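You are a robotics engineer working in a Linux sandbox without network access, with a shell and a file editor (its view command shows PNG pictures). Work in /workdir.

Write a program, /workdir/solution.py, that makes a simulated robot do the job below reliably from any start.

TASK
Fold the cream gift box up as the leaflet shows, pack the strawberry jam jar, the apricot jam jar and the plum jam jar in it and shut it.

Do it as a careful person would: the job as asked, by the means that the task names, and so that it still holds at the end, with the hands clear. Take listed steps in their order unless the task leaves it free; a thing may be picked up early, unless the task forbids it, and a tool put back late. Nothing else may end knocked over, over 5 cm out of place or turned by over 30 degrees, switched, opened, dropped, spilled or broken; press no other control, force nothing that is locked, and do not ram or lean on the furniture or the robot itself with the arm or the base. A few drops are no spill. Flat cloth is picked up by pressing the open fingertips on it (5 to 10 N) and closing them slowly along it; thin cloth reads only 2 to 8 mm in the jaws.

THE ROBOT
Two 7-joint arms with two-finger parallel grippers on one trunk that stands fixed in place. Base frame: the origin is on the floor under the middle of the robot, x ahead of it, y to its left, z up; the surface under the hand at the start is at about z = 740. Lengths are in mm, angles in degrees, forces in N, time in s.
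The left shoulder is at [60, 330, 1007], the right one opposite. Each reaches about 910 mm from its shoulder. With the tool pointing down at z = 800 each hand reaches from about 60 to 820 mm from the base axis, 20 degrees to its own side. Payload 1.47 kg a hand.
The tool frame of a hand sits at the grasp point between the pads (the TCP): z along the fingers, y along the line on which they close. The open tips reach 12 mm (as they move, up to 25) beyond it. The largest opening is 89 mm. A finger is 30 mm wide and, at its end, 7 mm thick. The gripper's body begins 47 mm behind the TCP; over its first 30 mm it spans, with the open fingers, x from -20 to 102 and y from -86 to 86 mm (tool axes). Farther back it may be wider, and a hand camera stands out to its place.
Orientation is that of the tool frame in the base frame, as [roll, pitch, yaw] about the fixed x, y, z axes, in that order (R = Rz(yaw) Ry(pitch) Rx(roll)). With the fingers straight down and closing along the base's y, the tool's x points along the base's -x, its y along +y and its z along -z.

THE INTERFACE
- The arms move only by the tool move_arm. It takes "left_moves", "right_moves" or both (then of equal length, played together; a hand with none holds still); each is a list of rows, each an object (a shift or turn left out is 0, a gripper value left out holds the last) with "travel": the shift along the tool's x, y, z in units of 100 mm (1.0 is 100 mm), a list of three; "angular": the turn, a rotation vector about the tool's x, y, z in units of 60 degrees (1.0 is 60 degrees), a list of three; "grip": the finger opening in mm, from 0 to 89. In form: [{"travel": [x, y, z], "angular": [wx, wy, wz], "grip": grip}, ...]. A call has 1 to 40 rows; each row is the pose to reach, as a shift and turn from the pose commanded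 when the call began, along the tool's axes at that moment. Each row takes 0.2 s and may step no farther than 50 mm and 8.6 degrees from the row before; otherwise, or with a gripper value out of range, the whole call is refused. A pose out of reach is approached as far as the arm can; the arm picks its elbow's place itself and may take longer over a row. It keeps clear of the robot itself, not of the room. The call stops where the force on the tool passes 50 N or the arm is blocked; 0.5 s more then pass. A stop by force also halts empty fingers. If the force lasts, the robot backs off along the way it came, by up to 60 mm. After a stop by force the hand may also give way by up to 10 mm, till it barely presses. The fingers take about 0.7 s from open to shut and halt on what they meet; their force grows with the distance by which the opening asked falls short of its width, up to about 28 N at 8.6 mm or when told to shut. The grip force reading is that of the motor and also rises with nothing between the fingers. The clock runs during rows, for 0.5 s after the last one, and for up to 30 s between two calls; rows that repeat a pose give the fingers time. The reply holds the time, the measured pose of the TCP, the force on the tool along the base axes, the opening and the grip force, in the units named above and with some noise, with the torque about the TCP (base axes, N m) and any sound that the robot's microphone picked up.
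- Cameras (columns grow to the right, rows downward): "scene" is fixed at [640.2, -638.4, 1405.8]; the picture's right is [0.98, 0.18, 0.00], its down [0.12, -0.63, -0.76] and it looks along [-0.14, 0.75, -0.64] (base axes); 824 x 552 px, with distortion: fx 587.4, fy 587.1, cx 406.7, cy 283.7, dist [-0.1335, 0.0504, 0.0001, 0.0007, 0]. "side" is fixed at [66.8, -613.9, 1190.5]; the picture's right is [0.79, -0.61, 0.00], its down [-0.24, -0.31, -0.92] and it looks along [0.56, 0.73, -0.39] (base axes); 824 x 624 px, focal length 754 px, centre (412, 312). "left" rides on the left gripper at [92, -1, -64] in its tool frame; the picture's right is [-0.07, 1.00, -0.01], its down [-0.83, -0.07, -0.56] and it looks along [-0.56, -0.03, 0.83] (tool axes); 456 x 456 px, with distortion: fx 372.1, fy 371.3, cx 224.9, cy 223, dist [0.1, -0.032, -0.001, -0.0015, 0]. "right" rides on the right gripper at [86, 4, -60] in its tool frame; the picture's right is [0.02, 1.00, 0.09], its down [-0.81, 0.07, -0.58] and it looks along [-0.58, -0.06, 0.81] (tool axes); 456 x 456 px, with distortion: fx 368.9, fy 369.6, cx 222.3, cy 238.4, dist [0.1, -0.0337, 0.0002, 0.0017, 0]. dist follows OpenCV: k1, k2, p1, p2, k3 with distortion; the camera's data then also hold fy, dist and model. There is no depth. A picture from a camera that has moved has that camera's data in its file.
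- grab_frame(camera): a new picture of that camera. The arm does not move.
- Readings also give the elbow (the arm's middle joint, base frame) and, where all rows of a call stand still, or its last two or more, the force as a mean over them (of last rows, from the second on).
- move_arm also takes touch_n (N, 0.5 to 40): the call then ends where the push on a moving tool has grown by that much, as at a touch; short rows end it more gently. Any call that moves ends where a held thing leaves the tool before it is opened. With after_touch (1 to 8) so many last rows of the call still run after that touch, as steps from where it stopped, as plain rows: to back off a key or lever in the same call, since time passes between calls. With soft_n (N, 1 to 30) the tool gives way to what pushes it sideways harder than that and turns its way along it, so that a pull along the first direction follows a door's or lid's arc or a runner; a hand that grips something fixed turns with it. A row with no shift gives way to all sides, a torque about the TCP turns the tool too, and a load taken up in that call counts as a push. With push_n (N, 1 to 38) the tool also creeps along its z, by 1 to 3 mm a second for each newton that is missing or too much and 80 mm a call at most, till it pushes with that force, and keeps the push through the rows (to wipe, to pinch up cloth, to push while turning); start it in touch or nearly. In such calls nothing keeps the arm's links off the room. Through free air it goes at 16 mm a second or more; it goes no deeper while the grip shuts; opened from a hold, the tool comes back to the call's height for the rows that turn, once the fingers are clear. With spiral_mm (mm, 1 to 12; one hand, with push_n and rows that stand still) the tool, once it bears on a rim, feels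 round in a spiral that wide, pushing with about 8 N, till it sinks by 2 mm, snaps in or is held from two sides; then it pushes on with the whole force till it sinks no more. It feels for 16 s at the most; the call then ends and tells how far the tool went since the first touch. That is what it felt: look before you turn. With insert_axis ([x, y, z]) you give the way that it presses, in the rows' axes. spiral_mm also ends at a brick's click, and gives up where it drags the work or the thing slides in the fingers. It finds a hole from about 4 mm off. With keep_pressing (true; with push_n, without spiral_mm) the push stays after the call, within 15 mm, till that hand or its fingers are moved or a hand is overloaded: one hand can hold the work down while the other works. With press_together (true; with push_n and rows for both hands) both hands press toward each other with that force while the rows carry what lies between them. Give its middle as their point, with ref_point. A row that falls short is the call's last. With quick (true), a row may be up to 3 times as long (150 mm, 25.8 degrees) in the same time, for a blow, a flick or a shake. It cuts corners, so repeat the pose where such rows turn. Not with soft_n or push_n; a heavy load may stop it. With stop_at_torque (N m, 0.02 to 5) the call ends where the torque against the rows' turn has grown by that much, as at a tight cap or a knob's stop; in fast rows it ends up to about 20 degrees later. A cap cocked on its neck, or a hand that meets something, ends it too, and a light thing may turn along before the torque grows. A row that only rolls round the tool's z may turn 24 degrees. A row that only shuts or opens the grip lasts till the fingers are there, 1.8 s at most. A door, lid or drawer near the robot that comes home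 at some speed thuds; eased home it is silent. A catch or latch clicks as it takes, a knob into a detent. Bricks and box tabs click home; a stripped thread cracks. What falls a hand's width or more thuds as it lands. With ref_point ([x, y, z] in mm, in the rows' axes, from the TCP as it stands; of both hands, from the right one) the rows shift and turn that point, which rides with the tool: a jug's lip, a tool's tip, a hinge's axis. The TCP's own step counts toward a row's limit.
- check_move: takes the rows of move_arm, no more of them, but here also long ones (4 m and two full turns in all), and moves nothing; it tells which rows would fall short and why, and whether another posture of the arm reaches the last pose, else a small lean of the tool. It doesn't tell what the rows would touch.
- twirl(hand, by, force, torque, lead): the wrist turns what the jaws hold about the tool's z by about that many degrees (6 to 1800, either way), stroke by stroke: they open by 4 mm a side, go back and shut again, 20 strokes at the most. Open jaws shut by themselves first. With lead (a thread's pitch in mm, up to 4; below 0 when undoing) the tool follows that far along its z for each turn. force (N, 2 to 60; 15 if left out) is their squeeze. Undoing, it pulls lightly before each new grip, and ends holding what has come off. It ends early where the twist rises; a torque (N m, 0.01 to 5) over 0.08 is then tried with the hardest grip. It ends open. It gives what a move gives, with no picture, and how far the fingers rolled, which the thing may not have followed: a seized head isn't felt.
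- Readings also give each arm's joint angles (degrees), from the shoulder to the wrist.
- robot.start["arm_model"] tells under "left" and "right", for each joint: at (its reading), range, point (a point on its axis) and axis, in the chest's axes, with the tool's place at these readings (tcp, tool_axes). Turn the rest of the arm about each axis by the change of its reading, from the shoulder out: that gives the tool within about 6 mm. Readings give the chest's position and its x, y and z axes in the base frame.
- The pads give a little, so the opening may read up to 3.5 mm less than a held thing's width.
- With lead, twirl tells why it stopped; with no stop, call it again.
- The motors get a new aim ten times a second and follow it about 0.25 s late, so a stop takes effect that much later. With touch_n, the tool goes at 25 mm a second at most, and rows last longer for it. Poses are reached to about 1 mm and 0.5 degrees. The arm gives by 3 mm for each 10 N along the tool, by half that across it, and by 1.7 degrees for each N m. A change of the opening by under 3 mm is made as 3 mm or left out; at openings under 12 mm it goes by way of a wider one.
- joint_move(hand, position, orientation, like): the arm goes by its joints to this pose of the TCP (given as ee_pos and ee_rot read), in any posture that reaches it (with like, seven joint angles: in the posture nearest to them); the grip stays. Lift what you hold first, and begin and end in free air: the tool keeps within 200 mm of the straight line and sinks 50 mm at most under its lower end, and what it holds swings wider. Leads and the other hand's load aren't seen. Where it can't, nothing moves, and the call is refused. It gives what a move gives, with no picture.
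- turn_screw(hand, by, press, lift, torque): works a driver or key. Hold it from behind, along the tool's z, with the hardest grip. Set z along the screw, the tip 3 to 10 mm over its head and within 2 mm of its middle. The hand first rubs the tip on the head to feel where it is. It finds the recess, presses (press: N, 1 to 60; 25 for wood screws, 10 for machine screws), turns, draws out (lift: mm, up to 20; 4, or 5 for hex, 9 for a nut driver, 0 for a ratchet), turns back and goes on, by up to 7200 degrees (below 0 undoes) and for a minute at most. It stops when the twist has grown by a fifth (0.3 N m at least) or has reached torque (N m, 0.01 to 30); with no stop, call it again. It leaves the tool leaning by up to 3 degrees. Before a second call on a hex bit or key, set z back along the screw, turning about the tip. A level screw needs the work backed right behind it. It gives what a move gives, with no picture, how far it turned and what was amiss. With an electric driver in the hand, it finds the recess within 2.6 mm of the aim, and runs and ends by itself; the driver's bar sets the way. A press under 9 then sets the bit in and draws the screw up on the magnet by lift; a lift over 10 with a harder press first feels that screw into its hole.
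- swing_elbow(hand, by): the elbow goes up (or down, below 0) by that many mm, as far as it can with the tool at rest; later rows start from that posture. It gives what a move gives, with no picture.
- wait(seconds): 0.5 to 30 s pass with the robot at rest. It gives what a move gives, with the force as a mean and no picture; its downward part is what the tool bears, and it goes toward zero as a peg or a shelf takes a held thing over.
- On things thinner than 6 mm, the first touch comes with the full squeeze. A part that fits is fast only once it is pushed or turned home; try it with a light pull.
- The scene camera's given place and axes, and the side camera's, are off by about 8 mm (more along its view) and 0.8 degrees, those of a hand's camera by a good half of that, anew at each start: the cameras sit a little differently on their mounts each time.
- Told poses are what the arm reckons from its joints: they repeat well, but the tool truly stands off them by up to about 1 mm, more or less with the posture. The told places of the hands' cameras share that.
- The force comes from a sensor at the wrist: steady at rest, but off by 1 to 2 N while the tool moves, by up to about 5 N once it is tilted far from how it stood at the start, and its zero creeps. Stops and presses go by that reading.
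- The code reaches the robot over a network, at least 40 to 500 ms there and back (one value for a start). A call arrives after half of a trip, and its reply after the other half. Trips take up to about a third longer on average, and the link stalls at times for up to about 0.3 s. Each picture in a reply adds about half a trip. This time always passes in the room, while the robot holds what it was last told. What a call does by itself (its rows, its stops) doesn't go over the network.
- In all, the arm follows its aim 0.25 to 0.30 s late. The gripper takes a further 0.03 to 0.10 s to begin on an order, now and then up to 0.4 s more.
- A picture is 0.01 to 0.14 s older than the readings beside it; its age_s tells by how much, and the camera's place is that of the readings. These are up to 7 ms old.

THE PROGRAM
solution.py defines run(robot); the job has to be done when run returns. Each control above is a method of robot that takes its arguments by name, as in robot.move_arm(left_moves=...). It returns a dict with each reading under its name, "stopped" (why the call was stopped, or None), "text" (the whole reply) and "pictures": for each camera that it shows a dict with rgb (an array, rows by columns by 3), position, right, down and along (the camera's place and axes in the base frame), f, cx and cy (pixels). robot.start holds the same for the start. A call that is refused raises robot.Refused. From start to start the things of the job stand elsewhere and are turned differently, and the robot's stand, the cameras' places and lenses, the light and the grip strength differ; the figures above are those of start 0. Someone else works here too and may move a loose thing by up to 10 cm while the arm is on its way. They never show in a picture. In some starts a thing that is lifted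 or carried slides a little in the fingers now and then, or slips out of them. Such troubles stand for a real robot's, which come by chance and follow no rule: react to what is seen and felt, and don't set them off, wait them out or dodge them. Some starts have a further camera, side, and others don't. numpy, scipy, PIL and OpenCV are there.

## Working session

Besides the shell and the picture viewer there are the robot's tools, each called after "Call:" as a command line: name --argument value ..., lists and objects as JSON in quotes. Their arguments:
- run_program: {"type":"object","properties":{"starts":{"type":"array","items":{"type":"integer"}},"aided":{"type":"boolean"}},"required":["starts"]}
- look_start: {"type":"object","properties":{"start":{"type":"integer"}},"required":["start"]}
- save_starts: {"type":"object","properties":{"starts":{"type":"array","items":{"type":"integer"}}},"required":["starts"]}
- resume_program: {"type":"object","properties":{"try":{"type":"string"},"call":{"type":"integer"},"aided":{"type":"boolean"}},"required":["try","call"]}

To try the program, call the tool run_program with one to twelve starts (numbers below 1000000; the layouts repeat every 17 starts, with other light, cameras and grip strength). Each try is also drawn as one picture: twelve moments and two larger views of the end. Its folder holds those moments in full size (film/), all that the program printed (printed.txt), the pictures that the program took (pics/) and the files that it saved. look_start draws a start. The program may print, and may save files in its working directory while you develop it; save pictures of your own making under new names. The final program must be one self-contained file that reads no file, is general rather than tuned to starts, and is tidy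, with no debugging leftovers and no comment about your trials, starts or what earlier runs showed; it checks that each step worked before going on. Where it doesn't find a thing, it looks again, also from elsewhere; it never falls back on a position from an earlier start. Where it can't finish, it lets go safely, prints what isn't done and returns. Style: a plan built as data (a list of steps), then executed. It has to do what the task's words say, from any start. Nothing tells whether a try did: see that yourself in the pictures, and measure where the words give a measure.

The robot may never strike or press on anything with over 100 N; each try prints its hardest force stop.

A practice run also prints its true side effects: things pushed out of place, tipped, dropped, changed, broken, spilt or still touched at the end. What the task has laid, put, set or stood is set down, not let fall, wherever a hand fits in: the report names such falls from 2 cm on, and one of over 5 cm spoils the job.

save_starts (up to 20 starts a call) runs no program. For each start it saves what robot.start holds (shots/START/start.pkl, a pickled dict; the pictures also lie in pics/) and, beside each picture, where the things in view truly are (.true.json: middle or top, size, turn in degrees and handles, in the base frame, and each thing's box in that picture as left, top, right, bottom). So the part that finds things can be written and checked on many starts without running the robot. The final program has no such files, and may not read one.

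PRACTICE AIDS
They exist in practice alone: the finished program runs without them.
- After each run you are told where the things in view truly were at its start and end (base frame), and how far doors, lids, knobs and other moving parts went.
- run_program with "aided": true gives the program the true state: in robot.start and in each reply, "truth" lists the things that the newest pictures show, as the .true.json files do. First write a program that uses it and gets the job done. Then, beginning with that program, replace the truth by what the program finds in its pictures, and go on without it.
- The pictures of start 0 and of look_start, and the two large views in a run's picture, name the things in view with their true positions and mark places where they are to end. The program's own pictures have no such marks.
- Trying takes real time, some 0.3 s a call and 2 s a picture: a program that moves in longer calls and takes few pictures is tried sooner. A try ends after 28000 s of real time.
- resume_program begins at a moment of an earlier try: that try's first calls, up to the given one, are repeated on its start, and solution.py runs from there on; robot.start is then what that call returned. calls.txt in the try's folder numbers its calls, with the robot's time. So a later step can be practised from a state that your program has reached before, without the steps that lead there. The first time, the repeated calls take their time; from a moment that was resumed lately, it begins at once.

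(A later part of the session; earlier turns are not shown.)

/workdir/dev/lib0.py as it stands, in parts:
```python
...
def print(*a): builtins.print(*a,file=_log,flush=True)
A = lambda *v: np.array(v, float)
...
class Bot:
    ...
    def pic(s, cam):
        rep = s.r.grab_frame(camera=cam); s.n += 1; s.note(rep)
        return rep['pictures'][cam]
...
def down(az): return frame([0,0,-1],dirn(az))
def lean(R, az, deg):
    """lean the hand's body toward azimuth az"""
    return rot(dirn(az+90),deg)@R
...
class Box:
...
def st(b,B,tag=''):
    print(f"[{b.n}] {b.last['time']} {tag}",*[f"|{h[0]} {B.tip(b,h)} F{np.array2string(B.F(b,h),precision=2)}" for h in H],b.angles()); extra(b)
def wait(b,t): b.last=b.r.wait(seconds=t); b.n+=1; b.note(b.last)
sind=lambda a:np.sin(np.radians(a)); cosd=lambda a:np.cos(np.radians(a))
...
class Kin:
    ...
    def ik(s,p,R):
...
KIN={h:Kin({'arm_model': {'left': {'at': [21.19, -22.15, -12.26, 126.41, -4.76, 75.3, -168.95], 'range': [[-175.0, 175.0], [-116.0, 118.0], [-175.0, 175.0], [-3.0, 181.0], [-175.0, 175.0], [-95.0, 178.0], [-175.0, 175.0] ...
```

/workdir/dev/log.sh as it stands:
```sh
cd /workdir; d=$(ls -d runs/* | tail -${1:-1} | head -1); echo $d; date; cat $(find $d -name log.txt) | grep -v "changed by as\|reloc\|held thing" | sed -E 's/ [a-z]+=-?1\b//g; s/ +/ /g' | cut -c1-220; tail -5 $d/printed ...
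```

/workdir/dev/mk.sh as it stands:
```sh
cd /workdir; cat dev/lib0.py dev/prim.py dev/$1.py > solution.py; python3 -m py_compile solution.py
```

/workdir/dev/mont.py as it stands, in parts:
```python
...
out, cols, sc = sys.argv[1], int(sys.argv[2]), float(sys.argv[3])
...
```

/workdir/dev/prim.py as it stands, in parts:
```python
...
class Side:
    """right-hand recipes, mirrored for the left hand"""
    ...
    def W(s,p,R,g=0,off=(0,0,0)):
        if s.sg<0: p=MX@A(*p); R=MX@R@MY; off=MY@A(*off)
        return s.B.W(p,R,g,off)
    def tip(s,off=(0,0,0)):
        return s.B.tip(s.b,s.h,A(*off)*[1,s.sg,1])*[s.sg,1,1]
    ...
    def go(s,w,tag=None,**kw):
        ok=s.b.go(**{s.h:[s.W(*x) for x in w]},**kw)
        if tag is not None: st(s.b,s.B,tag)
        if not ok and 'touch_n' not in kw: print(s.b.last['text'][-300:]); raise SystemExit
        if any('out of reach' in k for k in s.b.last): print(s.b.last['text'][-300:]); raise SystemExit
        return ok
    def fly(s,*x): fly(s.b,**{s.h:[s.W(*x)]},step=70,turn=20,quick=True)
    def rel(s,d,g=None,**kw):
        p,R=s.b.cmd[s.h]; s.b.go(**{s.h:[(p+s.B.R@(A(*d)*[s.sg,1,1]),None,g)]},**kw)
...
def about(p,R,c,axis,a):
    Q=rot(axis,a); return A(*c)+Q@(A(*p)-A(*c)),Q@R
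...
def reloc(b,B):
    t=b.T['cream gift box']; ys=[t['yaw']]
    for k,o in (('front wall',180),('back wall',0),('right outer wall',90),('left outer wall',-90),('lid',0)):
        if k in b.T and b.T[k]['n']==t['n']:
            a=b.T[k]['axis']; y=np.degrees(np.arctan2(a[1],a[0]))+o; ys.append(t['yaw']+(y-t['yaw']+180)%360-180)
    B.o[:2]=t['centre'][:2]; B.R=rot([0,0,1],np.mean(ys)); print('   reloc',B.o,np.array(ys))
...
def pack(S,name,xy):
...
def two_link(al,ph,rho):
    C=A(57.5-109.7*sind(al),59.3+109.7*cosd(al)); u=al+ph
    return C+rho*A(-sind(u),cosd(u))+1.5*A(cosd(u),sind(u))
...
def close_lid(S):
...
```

```bash
cd /workdir; cat dev/dedupe.py; python3 - <<'E'
L=open('dev/prim.py').read().split('\n'); out=[];seen=False
for l in L:
    if l.startswith('MX=np.diag'):
        if seen: continue
        seen=True; out+=['MX=np.diag([-1.,1,1])','MY=np.diag([1.,-1,1])']; continue
    out.append(l)
open('dev/prim.py','w').write('\n'.join(out))
E
wc dev/prim.py; cat dev/cam.py dev/mont.py; dev/log.sh; ls runs/039_start0 runs/039_start0/*/ | head -50
```

```text
import ast
s=open('/workdir/dev/prim.py').read(); tree=ast.parse(s); last={n.name:n for n in tree.body if isinstance(n,ast.FunctionDef)}; L=s.split('\n')
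open('/workdir/dev/prim.py','w').write('\n'.join('\n'.join(L[n.lineno-1:n.end_lineno]) for n in tree.body if not isinstance(n,ast.FunctionDef) or last[n.name] is n)+'\n')
  209   564 11284 dev/prim.py
import json, cv2, numpy as np
def load(f):
    d=json.load(open(f[:-4]+'.json')); d={k:(np.array(v,float) if isinstance(v,list) else v) for k,v in d.items()}
    d['rgb']=cv2.imread(f)[:,:,::-1].copy(); return d
def project(c,P):
    d=np.asarray(P,float)-c['position']; z=d@c['along']; x=d@c['right']/z; y=d@c['down']/z
    k1,k2,p1,p2,k3=c.get('dist',np.zeros(5)); r=x*x+y*y; k=1+r*(k1+r*(k2+r*k3))
    return np.stack([c['f']*(x*k+2*p1*x*y+p2*(r+2*x*x))+c['cx'], c.get('fy',c['f'])*(y*k+p1*(r+2*y*y)+2*p2*x*y)+c['cy']],-1)
def rect(c,o,u,v,ur,vr,s,grid=10):
    U,V=np.meshgrid(np.arange(ur[0],ur[1],1/s),np.arange(vr[1],vr[0],-1/s))
    px=project(c,o+U[...,None]*u+V[...,None]*v).astype(np.float32)
    im=cv2.remap(c['rgb'][:,:,::-1].copy(),px[...,0],px[...,1],cv2.INTER_CUBIC)
    if grid:
        ov=im.copy()
        for a in range(int(np.ceil(ur[0]/grid))*grid,ur[1],grid):
            x=int((a-ur[0])*s); cv2.line(ov,(x,0),(x,9999),(255,0,0) if a%50 else (0,0,255),1)
        for a in range(int(np.ceil(vr[0]/grid))*grid,vr[1],grid):
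            y=int((vr[1]-a)*s); cv2.line(ov,(0,y),(9999,y),(255,0,0) if a%50 else (0,0,255),1)
        im=cv2.addWeighted(im,.7,ov,.3,0)
        for a in range(int(np.ceil(ur[0]/grid))*grid,ur[1],grid): cv2.putText(im,str(a),(int((a-ur[0])*s)-8,12),0,.4,(255,255,255),1)
        for a in range(int(np.ceil(vr[0]/grid))*grid,vr[1],grid): cv2.putText(im,str(a),(0,int((vr[1]-a)*s)+4),0,.4,(255,255,255),1)
    return im
import sys, cv2, numpy as np
# mont.py out cols scale files...
out, cols, sc = sys.argv[1], int(sys.argv[2]), float(sys.argv[3])
ims=[]
for f in sys.argv[4:]:
    crop=None
    if ':' in f: f,c=f.split(':'); crop=list(map(int,c.split(',')))
    im=cv2.imread(f)
    if crop: im=im[crop[1]:crop[3],crop[0]:crop[2]]
    im=cv2.resize(im,None,fx=sc,fy=sc,interpolation=cv2.INTER_CUBIC if sc>1 else cv2.INTER_AREA)
    cv2.putText(im,f.split('/')[-1][:-4],(3,14),0,.5,(0,255,255),1); ims.append(im)
h=max(i.shape[0] for i in ims); w=max(i.shape[1] for i in ims)
rows=-(-len(ims)//cols); M=np.zeros((rows*h,cols*w,3),np.uint8)
for k,i in enumerate(ims): M[k//cols*h:k//cols*h+i.shape[0],k%cols*w:k%cols*w+i.shape[1]]=i
cv2.imwrite('/workdir/dev/v/'+out+'.png',M)
runs/039_start0
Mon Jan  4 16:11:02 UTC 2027
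[5] t=460.2 lifted | l p[644.3 263.4 875.2] e[-0.3 -0.3 -0.8] 0.2 F[ 1. 0.3 -1.1] g44.7 | r p[ 478.8 -288. 865.1] e[-0.1 0. 0.1] 0.0 F[ 0.2 -0.1 0.2] g72.0
[8] t=467.1 down | l p[ 433.4 -103.8 789.1] e[0. 0. 0.] 0.0 F[ 1.2 -0.9 0. ] g44.7 | r p[ 478.7 -288.1 865.1] e[-0.2 -0.1 0.1] 0.0 F[-0.1 -0.1 0. ] g72.0
[11] 472.5 packed |l [-200.9 -16.5 113.9] F[0.62 0.86 0.1 ] |r [197.4 37.6 114.8] F[0.08 0.21 0.2 ] lbe=90 lfe=90 liw=94 low=90 lwt=86 l=3 rlw=91 row=90 rwt=89 @461,-73,742/-95/0
[16] 484.0 pinched |l [-200.3 -16.4 114. ] F[0.42 0.84 0. ] |r [90.4 -8.7 29.9] F[ 0.66 -2.65 6.1 ] bw=90 fw=90 lfe=90 liw=94 low=90 lwt=86 l=3 rlw=91 row=90 rwt=89 @462,-73,742/-96/0
[18] 492.5 wing 100 |l [-90. 45.3 115. ] F[-2.22 0.09 2.1 ] |r [92.7 -8.7 29.5] F[ 4.82 -3.05 9.3 ] bw=91 fw=90 lbe=90 liw=94 llw=62 low=90 lwt=86 l=11 rlw=91 row=90 rwt=89 @461,-75,743/-96/1
[19] 495.1 wing flat |l [-66. 58.4 115.4] F[-6.89 -0.89 4.1 ] |r [95.3 -7.2 29.6] F[ 6.56 -1.35 5.62] fw=90 lbe=90 liw=94 llw=61 low=90 lwt=86 l=6 rlw=91 row=90 rwt=89 tf=34 @465,-79,744/-97/1
[20] 498.4 wing rel |l [-200.3 34.7 115. ] F[ 2.76 -0.54 1.7 ] |r [90.3 -9. 29.5] F[ 0.2 -3.1 5.4] bw=91 fw=90 lbe=90 liw=93 llw=31 low=90 lwt=86 l=5 rlw=91 row=90 rwt=89 @460,-73,742/-95/0
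[26] 506.9 before |l [-239. 38.1 115. ] F[ 2.57 -0.67 1.8 ] |r [209.6 -41. 204.1] F[ 0.14 -0.49 0.4 ] lbe=90 lfe=90 liw=93 llw=31 low=90 lwt=86 rlw=91 row=90 rwt=88 tf=35 @460,-73,742/-95/0
 resync right 2.183042138731409
[29] 514.8 30/82 |l [-239. 37.8 115. ] F[ 2.66 -0.57 1.9 ] |r [ -0.1 1.2 143.5] F[ 1.07 -0.71 5.2 ] bw=91 fw=90 liw=85 llw=28 low=90 lwt=94 l=31 rlw=91 row=90 rwt=88 tf=73 @460,-73,742/-95/0
[30] 517.1 42/92 |l [-238.9 37.7 115.1] F[ 2.56 -0.57 2. ] |r [ -1. -12.9 120.5] F[ 0.85 -2.74 6.2 ] bw=91 fw=90 lfe=90 liw=85 llw=18 low=90 lwt=95 l=38 rlw=91 rwt=88 tf=94 @464,-72,742/-95/0
[32] 519.8 52/102 |l [-239. 37.9 115. ] F[ 2.55 -0.47 1.8 ] |r [ -0.7 -20.4 101.6] F[-1.23 -1.92 2.6 ] bw=91 fw=90 lfe=90 liw=85 llw=-4 low=90 lwt=95 l=60 rlw=91 rwt=88 tf=67 @471,-73,742/-95/0
[33] 521.5 58/111 |l [-239. 37.8 115. ] F[ 2.46 -0.58 1.9 ] |r [ 0.2 -21.5 92.6] F[-0.03 -0.81 2.3 ] bw=91 fw=90 lfe=90 liw=85 llw=-9 lwt=95 l=66 rlw=91 row=90 rwt=88 tf=68 @476,-75,742/-95/0
[34] 523.1 64/113 |l [-238.9 37.8 115. ] F[ 2.46 -0.58 1.8 ] |r [ 0.1 -24.1 84.1] F[-0.12 -0.91 2. ] bw=91 fw=90 lfe=90 liw=85 llw=-14 low=90 lwt=95 l=72 rlw=91 rwt=88 tf=65 @477,-75,742/-95/0
[35] 524.8 71/110 |l [-239. 37.8 115. ] F[ 2.56 -0.57 1.8 ] |r [ 0.5 -27.4 73.6] F[ 0.21 -1.19 1.8 ] fw=90 lfe=90 liw=85 llw=-18 low=90 lwt=95 l=78 rlw=91 row=90 rwt=88 tf=64 @477,-75,742/-95/0
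[36] 527.4 shut |l [-238.9 37.9 115. ] F[ 2.66 -0.57 1.7 ] |r [ -0.1 -35.3 67.8] F[2.1 2.3 7.6] bw=91 fw=90 lfe=90 liw=85 llw=-24 low=90 lwt=95 l=86 rlw=91 rwt=88 tf=43 @477,-75,742/-95/0
[37] 530.5 let go |l [-238.9 37.8 115. ] F[ 2.58 -0.62 1.78] |r [ -1. -37.3 102.7] F[-0.05 0.06 1.21] fw=90 lfe=90 liw=85 llw=-8 low=90 lwt=95 l=64 rlw=91 row=90 rwt=88 tf=43 @477,-75,742/-95/0
[39] 532.1 end |l [-238.9 37.9 115. ] F[ 2.88 -0.75 2. ] |r [149.7 -38.2 152.4] F[-0.5 -0.04 0. ] lbe=90 lfe=90 liw=85 llw=-4 low=90 lwt=95 l=48 rlw=91 row=90 rwt=88 tf=43 @477,-75,742/-95/0
243 532.4 s grab_frame
runs/039_start0:
calls.txt
film
film.png
log.txt
pics
printed.txt
solution.py
states.txt

runs/039_start0/film/:
00_452s.png
01_453s.png
02_453s.png
03_453s.png
04_478s.png
05_504s.png
06_504s.png
07_505s.png
08_532s.png
09_532s.png
10_532s.png
11_533s.png

runs/039_start0/pics/:
256_scene.json
256_scene.png
257_scene.json
257_scene.png
283_scene.json
283_scene.png
298_scene.json
298_scene.png
```

```bash
cd /workdir; python3 dev/mont.py a 2 1 runs/039_start0/pics/283_scene.png runs/039_start0/pics/298_scene.png runs/039_start0/film/05_504s.png runs/039_start0/film/11_533s.png; cat runs/039_start0/calls.txt | tail -45 | tr '\n' ';'
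```

```text
199 444.4 s move_arm;200 447.7 s move_arm;201 449.3 s move_arm;202 450.6 s move_arm;203 452.2 s move_arm;204 452.5 s grab_frame;205 453.0 s grab_frame;206 455.3 s move_arm;207 457.0 s move_arm;208 458.8 s move_arm;209 460.2 s move_arm;210 463.5 s move_arm;211 465.1 s move_arm;212 467.1 s move_arm;213 468.5 s move_arm;214 470.2 s move_arm;215 472.5 s move_arm;216 474.5 s move_arm;217 478.5 s move_arm;218 481.1 s move_arm;219 482.6 s move_arm;220 484.0 s move_arm;221 488.0 s move_arm;222 492.5 s move_arm;223 495.1 s move_arm;224 498.4 s move_arm;225 500.0 s move_arm;226 502.1 s move_arm;227 503.8 s move_arm;228 505.0 s move_arm;229 505.3 s grab_frame;230 506.9 s move_arm;231 509.8 s move_arm;232 511.2 s move_arm;233 514.8 s move_arm;234 517.1 s move_arm;235 518.8 s move_arm;236 519.8 s move_arm;237 521.5 s move_arm;238 523.1 s move_arm;239 524.8 s move_arm;240 527.4 s move_arm;241 530.5 s move_arm;242 532.1 s move_arm;243 532.4 s grab_frame;
```

View /workdir/dev/v/a.png

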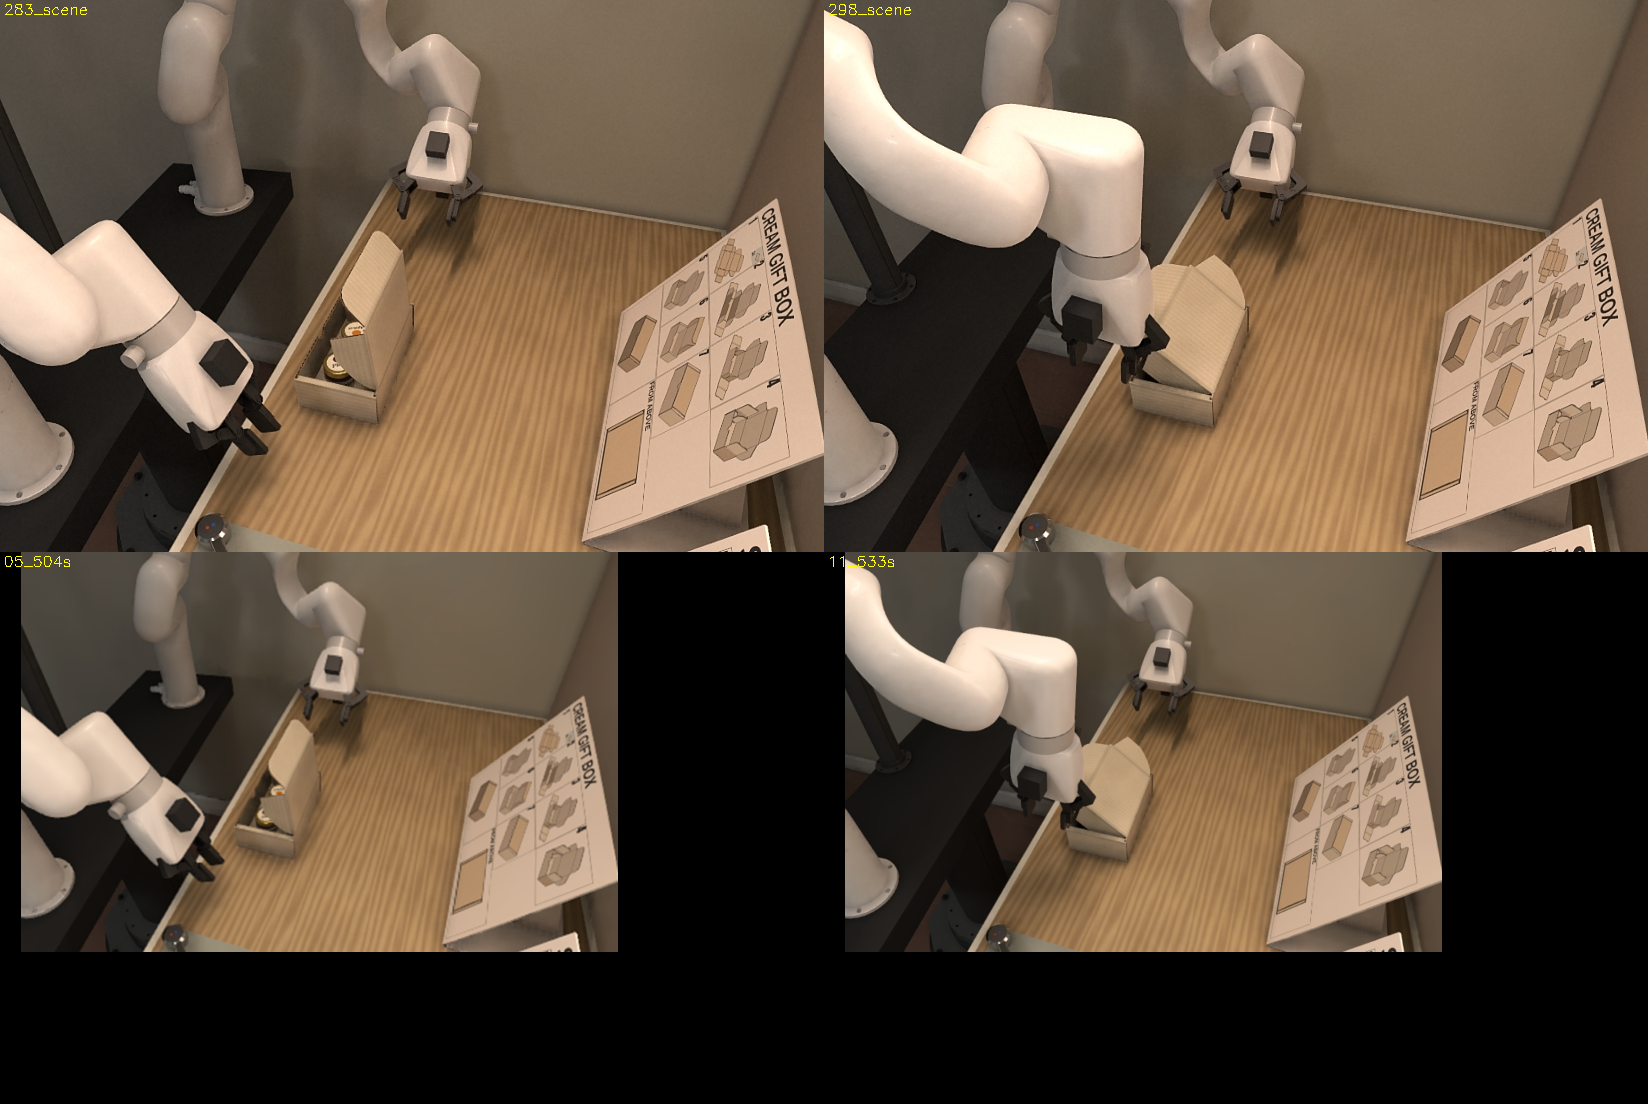

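```bash
cd /workdir; python3 - <<'E'
import numpy as np
S=[eval(l) for l in open('runs/039_start0/states.txt')]
for s in S:
    if s['time'] in (484.0,492.5):
        print(s['time'],s['left_ee_pos'],s['left_ee_rot'],s['left_grip_width'])
        T=s['truth']; T=T['things'] if isinstance(T,dict) else T
        for t in T:
            if 'wing' in t['name'] or t['name'].endswith(('lid','box','flap')): print('  ',t)
E
cat runs/037_start0/log.txt | grep -i "wing" | cut -c1-260
```

```text
484.0 [456.3, 128.8, 875.2] [-179.9, 20.0, 174.3] 50.4
   {'name': 'cream gift box', 'centre': [462.0, -73.0, 742.0], 'size': [186.0, 113.0, 3.0], 'yaw': -96.0, 'tilt': 0, 'foot_top_z': [740.0, 743.0]}
   {'name': 'cream gift box right lid wing', 'centre': [487.0, -158.0, 855.0], 'handles': [[467.0, -155.0, 865.0]], 'moves': 'turns', 'axis': [0.04, 0.0, -1.0], 'pivot': [508.0, -160.0, 853.0], 'now': 91.4, 'shut_open': [90.0, 0.0]}
   {'name': 'cream gift box left lid wing', 'centre': [526.0, 24.0, 855.0], 'handles': [[528.0, 44.0, 867.0]], 'moves': 'turns', 'axis': [-0.04, 0.0, 1.0], 'pivot': [524.0, 3.0, 853.0], 'now': 0.0, 'shut_open': [90.0, 0.0]}
   {'name': 'cream gift box lid', 'centre': [516.0, -79.0, 855.0], 'moves': 'turns', 'axis': [-0.1, -1.0, 0.0], 'pivot': [518.0, -79.0, 800.0], 'now': 2.9, 'shut_open': [90.0, 0.0]}
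492.5 [516.7, 31.2, 868.5] [-179.8, 54.7, 84.4] 44.5
   {'name': 'cream gift box', 'centre': [461.0, -75.0, 743.0], 'size': [186.0, 113.0, 3.0], 'yaw': -96.0, 'tilt': 1, 'foot_top_z': [740.0, 746.0]}
   {'name': 'cream gift box left lid wing', 'centre': [495.0, 12.0, 853.0], 'handles': [[476.0, 23.0, 861.0]], 'moves': 'turns', 'axis': [-0.21, 0.0, 0.98], 'pivot': [513.0, 0.0, 855.0], 'now': 62.4, 'shut_open': [90.0, 0.0]}
   {'name': 'cream gift box right lid wing', 'centre': [476.0, -161.0, 850.0], 'handles': [[454.0, -158.0, 857.0]], 'moves': 'turns', 'axis': [0.21, 0.0, -0.98], 'pivot': [497.0, -163.0, 852.0], 'now': 91.4, 'shut_open': [90.0, 0.0]}
   {'name': 'cream gift box lid', 'centre': [504.0, -82.0, 855.0], 'moves': 'turns', 'axis': [-0.1, -1.0, -0.02], 'pivot': [516.0, -82.0, 801.0], 'now': 11.0, 'shut_open': [90.0, 0.0]}
[48] 441.8 wing 100 |l [-90.3  -8.3  23.6] F[-0.73 -1.83  5.5 ] |r [ 85.2  45.4 115.1] F[ 2.87  0.91 -0.6 ] fw=90 lfe=90 liw=94 low=90 lwt=86 l=4 rbe=90 rlw=102 row=90 rwt=89 @455,-74,742/-93/0
[49] 444.4 wing flat |l [-91.   -8.5  23.3] F[-2.17 -3.03  7.56] |r [ 59.2  57.9 115.5] F[3.49 0.1  0.81] fw=90 lfe=90 liw=94 low=90 lwt=86 l=1 rbe=90 rlw=172 rwt=89 tf=36 @456,-73,742/-92/0
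[50] 447.7 wing rel |l [-90.4  -8.1  23.2] F[-0.32 -2.11  5.6 ] |r [198.2  35.2 115.6] F[ 0.51 -0.18  0.1 ] bw=90 fw=90 lfe=90 liw=94 low=90 lwt=86 l=3 rlw=92 row=90 rwt=89 @455,-74,742/-92/0
```

```bash
cd /workdir; cat > dev/e6.py <<'E'
def run(robot):
    b = Bot(robot); B=Box((462,-73,740),-95.6); R=Side(b,B,1); S=L=Side(b,B,-1)
    b.grip['right']=0
    b.pic('scene')
    Rr=lean(down(0),0,55); z=128
    def P(x,y,yb=0):
        g=max(0,yb-y); return ((x,y,z),Rr,g,(-16,g/2,0))
    S.fly(*P(200,95))
    AR=lambda a,r,yb:P(82.5+r*cosd(a),57.5-r*sind(a),yb)
    S.go([P(150,95),P(114,95)],step=12,tag='behind'); b.pic('side')
    for i,w in enumerate([P(114,75),P(114,58),P(110,46),P(101,34,50),P(88,25,64),AR(100,35,66)]):
        S.go([w],step=12,tag=i); b.pic('scene'); b.pic('left')
E
sh dev/mk.sh e6
```

```text
(no output)
```

Call:
resume_program --try "runs/039_start0" --call 220 --aided true

```text
start 0: the program ran to its end; ended at 505 s after 22 calls; force stops 0; side effects: jam box left dust is still touched; jam box right side is still touched; jam box right inner is still touched; picture: runs/040_start0/film.png
truly, at the start (base frame, mm): cream gift box middle [449.0, -71.0, 742.0], turned -92.0 degrees; strawberry jam jar middle [682.0, 112.0, 760.0], turned -90.0 degrees; cream gift box inside top [453.0, -71.0, 743.0], turned -92.0 degrees; apricot jam jar middle [536.0, 233.0, 760.0], turned -123.0 degrees; plum jam jar middle [613.0, 230.0, 760.0], turned 74.0 degrees; cream gift box right outer wall middle [444.0, -194.0, 742.0], turned to -0.0 degrees (shut 90.0, open 0.0); cream gift box right wall top middle [443.0, -226.0, 742.0], turned to 0.0 degrees (shut 90.0, open 0.0); cream gift box right front ear middle [360.0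, -183.0, 742.0], turned to -0.0 degrees (shut 90.0, open 0.0); cream gift box right back ear middle [528.0, -189.0, 742.0], turned to 0.0 degrees (shut 90.0, open 0.0); cream gift box front wall middle [364.0, -68.0, 742.0], turned to 0.0 degrees (shut 90.0, open 0.0); cream gift box back wall middle [534.0, -75.0, 742.0], turned to -0.0 degrees (shut 90.0, open 0.0); cream gift box right inner wall middle [441.0, -258.0, 742.0], turned to 0.0 degrees (shut 90.0, open 0.0); cream gift box right lid wing middle [615.0, -181.0, 742.0], turned to 0.0 degrees (shut 90.0, open 0.0); cream gift box lid middle [618.0, -78.0, 742.0], turned to -0.0 degrees (shut 90.0, open 0.0); cream gift box left outer wall middle [454.0, 51.0, 742.0], turned to -0.0 degrees (shut 90.0, open 0.0); cream gift box left front ear middle [369.0, 47.0, 742.0], turned to -0.0 degrees (shut 90.0, open 0.0)
truly, at the end (base frame, mm): cream gift box middle [461.0, -75.0, 743.0], turned -95.0 degrees; strawberry jam jar middle [485.0, -78.0, 764.0], turned -122.0 degrees; apricot jam jar middle [449.0, -40.0, 764.0], turned -162.0 degrees; plum jam jar middle [440.0, -107.0, 764.0], turned 27.0 degrees; cream gift box right wall top middle [452.0, -164.0, 800.0], turned to 88.9 degrees (shut 90.0, open 0.0); cream gift box right front ear middle [421.0, -162.0, 769.0], turned to 89.8 degrees (shut 90.0, open 0.0); cream gift box right inner wall middle [453.0, -161.0, 771.0], turned to 91.6 degrees (shut 90.0, open 0.0); cream gift box right outer wall middle [452.0, -168.0, 771.0], turned to 90.3 degrees (shut 90.0, open 0.0); cream gift box left lid wing middle [495.0, 18.0, 852.0], turned to 47.9 degrees (shut 90.0, open 0.0); cream gift box right lid wing middle [473.0, -159.0, 848.0], turned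 to 91.4 degrees (shut 90.0, open 0.0); cream gift box left wall top middle [469.0, 15.0, 802.0], turned to 85.6 degrees (shut 90.0, open 0.0); cream gift box front wall middle [404.0, -70.0, 771.0], turned to 89.6 degrees (shut 90.0, open 0.0); cream gift box left outer wall middle [469.0, 18.0, 773.0], turned to 89.5 degrees (shut 90.0, open 0.0); cream gift box lid middle [501.0, -80.0, 854.0], turned to 13.4 degrees (shut 90.0, open 0.0); cream gift box back wall middle [516.0, -80.0, 772.0], turned to 91.3 degrees (shut 90.0, open 0.0); cream gift box tuck flap middle [468.0, -77.0, 923.0], turned to 34.4 degrees (shut 90.0, open 0.0)
truly, parts that move: cream gift box right outer wall turns from 90 (shut) to 0 (open) degrees: -0 at the start, -0 to 90.4 on the way, 90.3 at the end; cream gift box right wall top turns from 90 (shut) to 0 (open) degrees: 0 at the start, 0 to 88.9 on the way, 88.9 at the end; cream gift box right front ear turns from 90 (shut) to 0 (open) degrees: -0 at the start, -0 to 89.9 on the way, 89.8 at the end; cream gift box right back ear turns from 90 (shut) to 0 (open) degrees: 0 at the start, 0 to 0 on the way, 0 at the end; cream gift box front wall turns from 90 (shut) to 0 (open) degrees: 0 at the start, 0 to 89.6 on the way, 89.6 at the end; cream gift box back wall turns from 90 (shut) to 0 (open) degrees: -0 at the start, -0 to 91.3 on the way, 91.3 at the end; cream gift box right inner wall turns from 90 (shut) to 0 (open) degrees: 0 at the start, 0 to 91.7 on the way, 91.6 at the end; cream gift box right lid wing turns from 90 (shut) to 0 (open) degrees: 0 at the start, 0 to 91.4 on the way, 91.4 at the end
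```

```bash
cd /workdir; dev/log.sh | cut -c1-200; P=runs/040_start0/pics; python3 dev/mont.py a 6 1.5 $(for f in $(ls $P/*scene.png | tail -6); do echo $f:320,170,490,340; done); python3 dev/mont.py b 6 .56 $P/*left.png; python3 dev/mont.py c 1 1 dev/v/a.png dev/v/b.png
```

```text
runs/040_start0
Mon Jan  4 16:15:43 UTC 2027
[3] 491.0 behind |l [-123.2 94.5 114.6] F[ 2.56 -0.45 1.7 ] |r [91.1 -9.2 29.7] F[ 0.1 -2. 4.5] bw=90 fw=90 lbe=90 liw=94 low=90 lwt=86 l=3 rlw=91 row=90 rwt=89 @462,-74,742/-96/0
[5] 492.7 0 |l [-123.2 74.7 114. ] F[ 2.57 -0.55 1.9 ] |r [91. -9.1 29.7] F[ 0.57 -2.76 7.2 ] bw=90 fw=90 lfe=90 liw=94 low=90 lwt=86 l=3 rlw=91 row=90 rwt=89 tf=34 @462,-74,742/-96/0
[8] 495.0 1 |l [-123.3 58. 114.5] F[2.69 0.26 1.9 ] |r [91.2 -9.2 29.7] F[ 1.92 -2.12 6.5 ] bw=90 fw=90 liw=94 llw=6 low=90 lwt=86 l=7 rfe=90 riw=92 rlw=91 row=90 rwt=89 @461,-74,742/-95/0
[11] 497.1 2 |l [-119.9 45.9 114.6] F[1.31 1.03 1.7 ] |r [91.3 -9.3 29.6] F[ 0.73 -1.33 2.7 ] bw=91 fw=90 liw=94 llw=12 low=90 lwt=86 l=10 rfe=90 riw=92 rlw=91 row=90 rwt=89 @460,-74,742/-95/0
[14] 499.7 3 |l [-111.4 42.4 115.1] F[0.31 0.93 2.2 ] |r [91.1 -9.6 29.5] F[ 2.35 -2.48 6. ] bw=91 fw=90 liw=94 llw=26 low=90 lwt=86 l=12 rfe=90 riw=92 rlw=91 row=90 rwt=89 @460,-74,742/-95/0
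[17] 501.8 4 |l [-99.9 45.3 114.9] F[-1.51 1.06 2.1 ] |r [91.5 -9.6 29.4] F[ 1.91 -2.02 2.1 ] bw=91 fw=90 liw=94 llw=38 low=90 lwt=86 l=15 rfe=90 riw=92 rlw=91 row=90 rwt=89 @460,-74,742/-95/0
[20] 503.8 5 |l [-89.9 46. 115.1] F[-2.58 0.65 2.6 ] |r [92. -9.6 29.4] F[ 4.25 -3.4 6.5 ] bw=91 fw=90 liw=94 llw=47 low=90 lwt=86 l=14 rfe=90 riw=92 rlw=91 row=90 rwt=89 @460,-74,743/-95/1
242 504.6 s grab_frame
```

View /workdir/dev/v/c.png

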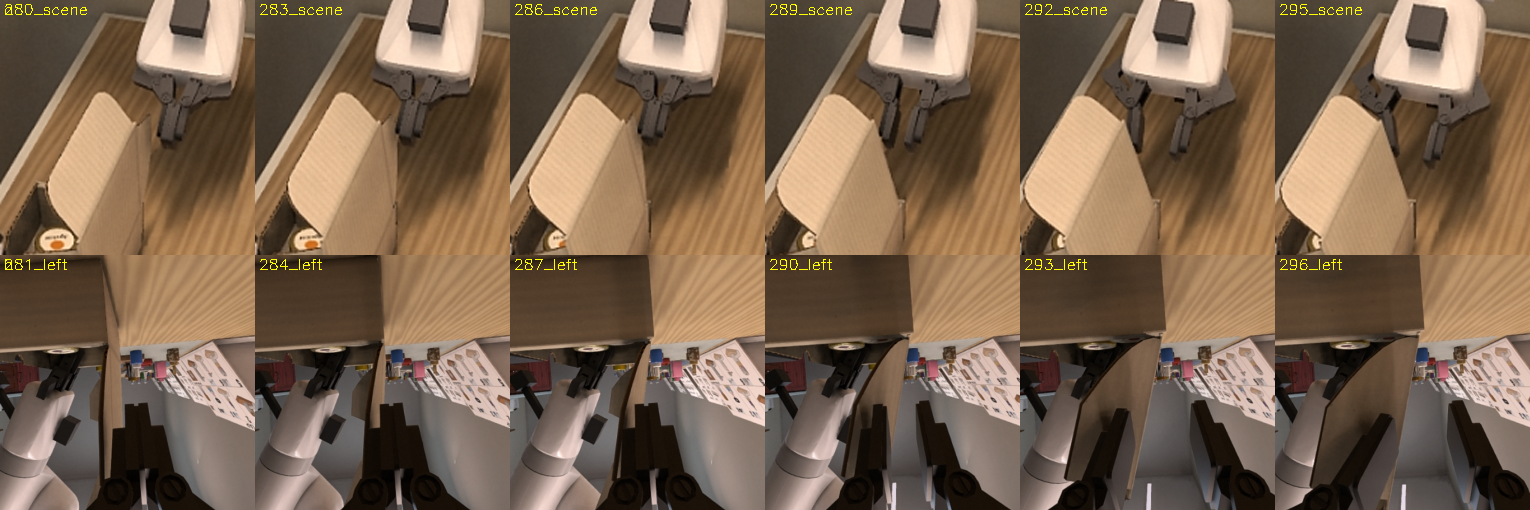

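```bash
cd /workdir; cat > /tmp/t.py <<'E'
exec(open('/workdir/dev/lib0.py').read()); exec(open('/workdir/dev/prim.py').read())
from builtins import print
for o in ((455,-72,740),(480,0,740)):
  B=Box(o,-90)
  for sg in (1,-1):
    S=Side(None,B,sg)
    for cam in (0,180):
        print(o,sg,cam)
        for a in (0,50,100,148):
            p,R=about((117,57.5,120),lean(down(cam),0,58),(82,57.5,0),[0,0,-1],a)
            P,Rw,g=S.W(p,R); q,e=KIN[S.h].ik(P,Rw); print('   ',a,q.round(),round(e))
E
cd /tmp; python3 t.py
```

```text
(455, -72, 740) 1 0
    0 [ -8.  17.   0. 125.  63.  70.  41.] 0
    50 [ 13.  -9.   0. 156. 131.  31.  29.] 0
    100 [  39.   -5.    0.  153. -107.   42.  -37.] 0
    148 [ 51.  23.   0. 115. -55.  78. -40.] 0
(455, -72, 740) 1 180
    0 [  -8.   17.    0.  125.   63.   70. -139.] 0
    50 [  13.   -9.    0.  156.  131.   31. -151.] 0
    100 [  39.   -5.    0.  153. -107.   42.  143.] 0
    148 [ 51.  23.   0. 115. -55.  78. 140.] 0
(455, -72, 740) -1 0
    0 [ 12.  17.   0. 125.  77.  58.  45.] 0
    50 [  29.   17.    0.  156.  -12.  -52. -178.] 0
    100 [ 56.  12.   0. 132. -88.  51. -43.] 0
    148 [ 60.  44.   0.  81. -48.  91. -46.] 0
(455, -72, 740) -1 180
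    0 [  12.   17.    0.  125.   77.   58. -135.] 0
    50 [ 29.  17.   0. 156. -12. -52.   2.] 0
    100 [ 56.  12.   0. 132. -88.  51. 137.] 0
    148 [ 60.  44.   0.  81. -48.  91. 134.] 0
(480, 0, 740) 1 0
    0 [  2.  20.   0. 121.  69.  65.  44.] 0
    50 [ 23.  -0.   0. 145. 146.  26.  22.] 0
    100 [ 45.   6.   0. 140. -99.  45. -41.] 0
    148 [ 54.  35.   0.  96. -52.  84. -45.] 0
(480, 0, 740) 1 180
    0 [   2.   20.    0.  121.   69.   65. -136.] 0
    50 [  23.   -0.    0.  145.  146.   26. -158.] 0
    100 [ 45.   6.   0. 140. -99.  45. 139.] 0
    148 [ 54.  35.   0.  96. -52.  84. 135.] 0
(480, 0, 740) -1 0
    0 [  2.  20.   0. 121.  69.  65.  44.] 0
    50 [ 23.  -0.   0. 145. 146.  26.  22.] 0
    100 [ 45.   6.   0. 140. -99.  45. -41.] 0
    148 [ 54.  35.   0.  96. -52.  84. -45.] 0
(480, 0, 740) -1 180
    0 [   2.   20.    0.  121.   69.   65. -136.] 0
    50 [  23.   -0.    0.  145.  146.   26. -158.] 0
    100 [ 45.   6.   0. 140. -99.  45. 139.] 0
    148 [ 54.  35.   0.  96. -52.  84. 135.] 0
```

```bash
cd /workdir; cat >> dev/prim.py <<'E'
def both(SS,w,tag=None,**kw):
    b=SS[0].b; ok=b.go(**{S.h:[S.W(*x) for x in w] for S in SS},**kw)
    if tag is not None: st(b,SS[0].B,tag)
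    if not ok or any('out of reach' in k for k in b.last): print(b.last['text'][-300:]); raise SystemExit
def fly2(SS,*x): fly(SS[0].b,**{S.h:[S.W(*x)] for S in SS},step=70,turn=20,quick=True)
def wings(SS,y=54):
    R=lean(down(180),0,22); p=A(116,y,128)
    fly2(SS,(150,y,200),R,30)
    both(SS,[(p,R,30)]); both(SS,[(p,R,0)],tag='pinched')
    Q=lambda a:about(p,R,(82,y,0),[0,0,-1],a)
    both(SS,[Q(a) for a in range(8,97,8)],tag='turned')
    p1,R1=Q(50)
    both(SS,[Q(a) for a in range(90,49,-8)]+[(p1,R1,30)]*3+[(p1-R1[:,2]*45,R1,30)],tag='let go')
    R=lean(down(180),0,55); z=126
    def P(x,yf,yb=0):
        g=max(0,yb-yf); return ((x,yf,z),R,g,(16,-g/2,0))
    AR=lambda a,r,yb:P(82.5+r*cosd(a),y+2-r*sind(a),yb)
    fly2(SS,*P(150,25,70))
    both(SS,[P(125,27,70),AR(50,38,68),AR(75,37,68),AR(100,35,66)],step=10,tag='100')
    both(SS,[AR(120,35,65),AR(140,34,63),AR(160,33,61),P(50,52,60)],step=6,hold=2,tag='flat')
    both(SS,[AR(150,33,62),AR(120,35,66),AR(95,40,68),P(110,14,70),P(190,14,70)],step=15,tag='wing rel')
def backstop(S):
    R=lean(down(180+45),45,45)
    S.fly((120,130,110),R,0)
    S.go([((20,110,60),R,0),((10,85,30),R,0)])
    S.go([((10,65,30),R,0)],step=1.5,touch_n=1,tag='backstop')
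def kink_flap(S,al=3):
    R=down(-90-20); P=lambda y,z:((0,y,z),R,0)
    y0=two_link(al,0,51)[0]
    S.fly((100,-10,245),R,0)
    S.go([P(y0,235),P(y0,224)]); S.go([P(y0,210)],step=1.5,touch_n=2,tag='touch'); dz=S.tip()[2]-two_link(al,0,51)[1]
    E=lambda a,ph:P(*(two_link(a,ph,51)+A(0,dz)))
    S.go([E(al+3,15),E(al+6,30),E(al+8,45)],step=5,tag='45')
    S.go([E(al+10,60),E(al+12,75),E(al+13,88)],step=7,tag='88')
    S.go([E(al+10,70),E(al+7,50)]); S.rel((0,0,30)); st(S.b,S.B,'rel')
E
python3 dev/dedupe.py; cat > dev/e6.py <<'E'
def run(robot):
    b = Bot(robot); B=Box((449,-71.3,740),-92.3); R=Side(b,B,1); L=Side(b,B,-1)
    b.pic('scene'); reloc(b,B)
    for n,xy in (('strawberry',(0,25)),('apricot',(33,-17)),('plum',(-33,-17))):
        b.pic('scene'); pack(L,n+' jam jar',xy)
    b.pic('scene'); reloc(b,B); st(b,B,'packed all')
    wings([R,L])
    b.pic('scene'); reloc(b,B); st(b,B,'wings done')
    backstop(L); b.pic('scene'); reloc(b,B); R.rel((0,0,100)); kink_flap(R,b.T['lid']['now'])
    close_lid(R); R.rel((150,0,50)); b.pic('scene'); st(b,B,'end')
E
sh dev/mk.sh e6
```

```text
(no output)
```

Call:
resume_program --try "runs/036_start0" --call 150 --aided true

```text
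start 0: the program ran to its end; ended at 467 s after 62 calls; force stops 1, the hardest at 58 N; side effects: jam box flap is still touched; picture: runs/041_start0/film.png
truly, at the start (base frame, mm): cream gift box middle [449.0, -71.0, 742.0], turned -92.0 degrees; strawberry jam jar middle [682.0, 112.0, 760.0], turned -90.0 degrees; cream gift box inside top [453.0, -71.0, 743.0], turned -92.0 degrees; apricot jam jar middle [536.0, 233.0, 760.0], turned -123.0 degrees; plum jam jar middle [613.0, 230.0, 760.0], turned 74.0 degrees; cream gift box right outer wall middle [444.0, -194.0, 742.0], turned to -0.0 degrees (shut 90.0, open 0.0); cream gift box right wall top middle [443.0, -226.0, 742.0], turned to 0.0 degrees (shut 90.0, open 0.0); cream gift box right front ear middle [360.0, -183.0, 742.0], turned to -0.0 degrees (shut 90.0, open 0.0); cream gift box right back ear middle [528.0, -189.0, 742.0], turned to 0.0 degrees (shut 90.0, open 0.0); cream gift box front wall middle [364.0, -68.0, 742.0], turned to 0.0 degrees (shut 90.0, open 0.0); cream gift box back wall middle [534.0, -75.0, 742.0], turned to -0.0 degrees (shut 90.0, open 0.0); cream gift box right inner wall middle [441.0, -258.0, 742.0], turned to 0.0 degrees (shut 90.0, open 0.0); cream gift box right lid wing middle [615.0, -181.0, 742.0], turned to 0.0 degrees (shut 90.0, open 0.0); cream gift box lid middle [618.0, -78.0, 742.0], turned to -0.0 degrees (shut 90.0, open 0.0); cream gift box left outer wall middle [454.0, 51.0, 742.0], turned to -0.0 degrees (shut 90.0, open 0.0); cream gift box left front ear middle [369.0, 47.0, 742.0], turned to -0.0 degrees (shut 90.0, open 0.0)
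truly, at the end (base frame, mm): cream gift box middle [439.0, -69.0, 742.0], turned -92.0 degrees; cream gift box inside top [443.0, -70.0, 743.0], turned -92.0 degrees; apricot jam jar middle [570.0, 297.0, 760.0], turned -141.0 degrees; plum jam jar middle [425.0, -36.0, 763.0], turned 32.0 degrees; cream gift box back wall middle [494.0, -72.0, 771.0], turned to 91.3 degrees (shut 90.0, open 0.0); cream gift box tuck flap middle [441.0, -70.0, 904.0], turned to 80.0 degrees (shut 90.0, open 0.0); cream gift box lid middle [480.0, -71.0, 853.0], turned to 13.2 degrees (shut 90.0, open 0.0); cream gift box left inner wall middle [442.0, 17.0, 772.0], turned to 93.7 degrees (shut 90.0, open 0.0); cream gift box left outer wall middle [442.0, 24.0, 771.0], turned to 89.5 degrees (shut 90.0, open 0.0); cream gift box left wall top middle [442.0, 21.0, 800.0], turned to 85.5 degrees (shut 90.0, open 0.0); cream gift box right lid wing middle [456.0, -152.0, 848.0], turned to 90.6 degrees (shut 90.0, open 0.0); cream gift box left lid wing middle [462.0, 11.0, 848.0], turned to 91.3 degrees (shut 90.0, open 0.0); cream gift box left front ear middle [410.0, 22.0, 770.0], turned to 89.5 degrees (shut 90.0, open 0.0); cream gift box front wall middle [382.0, -67.0, 770.0], turned to 89.4 degrees (shut 90.0, open 0.0); cream gift box right outer wall middle [435.0, -163.0, 771.0], turned to 89.5 degrees (shut 90.0, open 0.0); cream gift box right wall top middle [435.0, -160.0, 800.0], turned to 88.6 degrees (shut 90.0, open 0.0)
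truly, parts that move: cream gift box right outer wall turns from 90 (shut) to 0 (open) degrees: -0 at the start, -0 to 89.5 on the way, 89.5 at the end; cream gift box right wall top turns from 90 (shut) to 0 (open) degrees: 0 at the start, 0 to 88.6 on the way, 88.6 at the end; cream gift box right front ear turns from 90 (shut) to 0 (open) degrees: -0 at the start, -0 to 89.5 on the way, 89.5 at the end; cream gift box right back ear turns from 90 (shut) to 0 (open) degrees: 0 at the start, 0 to 0 on the way, 0 at the end; cream gift box front wall turns from 90 (shut) to 0 (open) degrees: 0 at the start, 0 to 89.4 on the way, 89.4 at the end; cream gift box back wall turns from 90 (shut) to 0 (open) degrees: -0 at the start, -0 to 91.3 on the way, 91.3 at the end; cream gift box right inner wall turns from 90 (shut) to 0 (open) degrees: 0 at the start, 0 to 0 on the way, 0 at the end; cream gift box right lid wing turns from 90 (shut) to 0 (open) degrees: 0 at the start, -1.5 to 171.1 on the way, 90.6 at the end
```

```bash
cd /workdir; dev/log.sh | sed -E 's/ [a-z]+=(8[5-9]|9[0-4])\b//g' | cut -c1-200
```

```text
runs/041_start0
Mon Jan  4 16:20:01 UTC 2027
[6] t=355.5 lifted | l p[674.6 109.1 875.7] e[-1.2 0.1 -0.3] 0.3 F[ 1.3 0.3 -1.2] g44.7 | r p[ 400.8 -258.2 858.9] e[ 0.1 -0.1 -0.1] 0.1 F[-0.2 0.2 0. ] g0.0
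[9] t=363.7 down | l p[469.7 -76. 789.7] e[0. 0. 0.] 0.0 F[ 1.4 -0.6 0.2] g44.7 | r p[ 400.7 -258.2 859. ] e[ 0. -0.1 0. ] 0.1 F[-0.1 0.1 0.2] g0.0
[12] 368.9 packed |l [-200.4 -17.9 114.3] F[0.16 1.11 0.3 ] |r [186.1 -44.1 94.7] F[-0.29 -0.31 0.1 ] rlw=-2 @452,-74,742/-92/0
[17] t=375.5 lifted | l p[530.1 229.4 876.9] e[-0.1 0.2 0.9] 0.3 F[ 1. 0.1 -0.2] g0.0 | r p[ 400.6 -258.2 859. ] e[-0.1 -0.1 0. ] 0.1 F[-0.4 0.2 0.2] g0.0
[20] t=382.7 down | l p[ 426.5 -105.2 784.3] e[-0.3 0.9 -0.7] 0.1 F[ 1.2 -0.5 0.2] g0.0 | r p[ 400.7 -258.2 859. ] e[ 0. -0.1 0. ] 0.1 F[-0.3 0.1 -0.2] g0.0
[23] 388.2 packed |l [-200.7 -17.8 114.3] F[ 0.47 0.72 -0.1 ] |r [186.1 -44.2 94.7] F[-0.08 -0.5 0.1 ] rlw=-2 @452,-74,742/-92/0
[29] t=396.8 lifted | l p[606.8 226.6 875.2] e[-0.5 0.5 -0.8] 0.2 F[ 1. 0.1 -1.2] g45.2 | r p[ 400.7 -258.2 859. ] e[ 0. -0.1 0. ] 0.1 F[-0.3 0. -0.1] g0.0
[32] t=403.2 down | l p[430. -40.3 791.6] e[0. 0. 0.] 0.0 F[ 1.4 -0.6 -0.1] g45.2 | r p[ 400.7 -258.2 859. ] e[ 0. -0.1 0. ] 0.0 F[-0.7 0. -0.2] g0.0
[35] 408.3 packed |l [-200.7 -18. 113. ] F[0.16 1.11 0.1 ] |r [186. -44.1 94.7] F[ 0.02 -0.5 0.2 ] rlw=-2 @452,-74,742/-92/0
[36] 408.3 packed all |l [-200.7 -18. 113. ] F[0.16 1.11 0.1 ] |r [186. -44.1 94.7] F[ 0.02 -0.5 0.2 ] rlw=-2 @452,-74,742/-92/0
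[39] 414.5 pinched |l [-117.4 53.5 128.5] F[1.19 0.25 0.5 ] |r [116.1 54.5 127.8] F[-0.21 0.29 0.3 ] @450,-74,742/-92/0
[40] 418.5 turned |l [-79.4 20.1 128.7] F[2.35 1.39 0.1 ] |r [ 78.1 20.4 127.9] F[-1.16 -0.95 0.1 ] llw=96 rlw=96 @450,-73,742/-92/0
[41] 422.5 let go |l [-116. 14.4 170.7] F[1.07 0.84 0.5 ] |r [114.7 15. 169.9] F[-0.08 -0.5 -0.1 ] llw=48 rlw=48 @450,-73,742/-92/0
[43] 427.1 100 |l [-86.4 43.8 113.2] F[ 0.91 -0.17 2.9 ] |r [ 85.9 43.8 112.9] F[ 1.73 -0.73 -0.2 ] llw=100 rlw=99 @450,-73,742/-92/0
[44] 429.8 flat |l [-61.2 56.1 113.1] F[-0.31 -0.51 2.12] |r [ 60.1 56. 112.9] F[ 2.88 -0.07 -0.34] llw=172 rlw=171 @452,-71,742/-92/0
[45] 433.1 wing rel |l [-200. 41.6 113. ] F[ 2.92 -0.39 1.9 ] |r [199.1 41.9 113. ] F[ 0.21 -0.19 0.1 ] @454,-71,742/-92/0
[46] 433.1 wings done |l [-196.9 39.7 113. ] F[ 2.92 -0.39 1.9 ] |r [202.2 40. 113. ] F[ 0.21 -0.19 0.1 ] @454,-71,742/-92/0
[49] 440.6 backstop |l [-10.3 68.1 30.6] F[ 1.57 -1.74 1.1 ] |r [202.1 40. 113. ] F[ 0.3 -0.09 -0.1 ] @452,-71,742/-92/0
[54] 449.2 touch |l [-10.5 70.3 30.6] F[ 1.58 -2.04 1.1 ] |r [ 0.5 57.9 221.2] F[ 0.12 -0.5 0.5 ] @452,-71,742/-92/0
[55] 452.8 45 |l [-10.5 70.2 30.6] F[ 1.58 -2.04 1.1 ] |r [ -0. 0.5 203. ] F[ 2.1 -2.42 7.1 ] l=8 tf=42 @452,-71,742/-92/0
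[56] 455.2 88 |l [-10.5 70.3 30.7] F[ 1.48 -2.04 1. ] |r [ -0.7 -18.8 159.8] F[ 0.04 -1. 3.8 ] l=10 @452,-71,742/-92/0
[58] 457.6 rel |l [-10.7 70.3 30.7] F[ 1.48 -1.94 1. ] |r [ -0.2 -0.6 227.4] F[-0.46 -0.92 -0.1 ] tf=46 @452,-71,742/-92/0
[61] 465.0 30/82 |l [-12. 56.7 10.3] F[ -1.14 -22.06 -23.4 ] |r [ 0.7 23.7 164.8] F[ 4.67 21.4 32.8 ] l=14 tf=78 @439,-70,742/-92/0
 STOP stopped in row 4 (right hand): the force on the tool passed its limit 
[62] 466.4 42/92 |l [-12.6 58.6 10.3] F[ 1.67 -1.84 1.6 ] |r [ -0.5 25.9 165.7] F[-1.19 -0.25 3.1 ] l=13 tf=82 @439,-69,742/-92/0
 !! stops so far 1, the hardest at 58 N
axes: [[1.0, 0.0001, -0.0003], [-0.0001, 1.0, -0.0002], [0.0003, 0.0002, 1.0]]
stops so far: 1, the hardest at 58 N
stopped in row 4 (right hand): the force on the tool passed its limit at 58 N (the readings are from after the stop) (hand on the other arm); the commanded pose is now the measured one
212 466.4 s move_arm
```

```bash
cd /workdir; cat >> dev/prim.py <<'E'
def backstop(S):
    R=lean(down(65),65,42)
    S.fly((130,120,100),R,0)
    S.go([((20,110,60),R,0),((10,85,34),R,0)])
    S.go([((10,70.5,34),R,0)],step=3,tag='backstop')
E
python3 dev/dedupe.py; cat > dev/e6.py <<'E'
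def run(robot):
    b = Bot(robot); B=Box((449,-71.3,740),-92.3); R=Side(b,B,1); L=Side(b,B,-1)
    b.pic('scene'); reloc(b,B); st(b,B,'wings done')
    R.rel((0,0,100)); kink_flap(R,b.T['lid']['now']); reloc(b,B); backstop(L); b.pic('scene'); b.pic('side')
    close_lid(R); R.rel((150,0,50)); b.pic('scene');  b.pic('side'); wait(b,10); st(b,B,'end')
E
sh dev/mk.sh e6; sed -i 's/s\/ +\/ \/g/s\/ +\/ \/g; s\/ (bw|fw|[lr](be|fe|iw|ow|wt))=(8[5-9]|9[0-5])\\b\/\/g/' dev/log.sh
```

```text
(no output)
```

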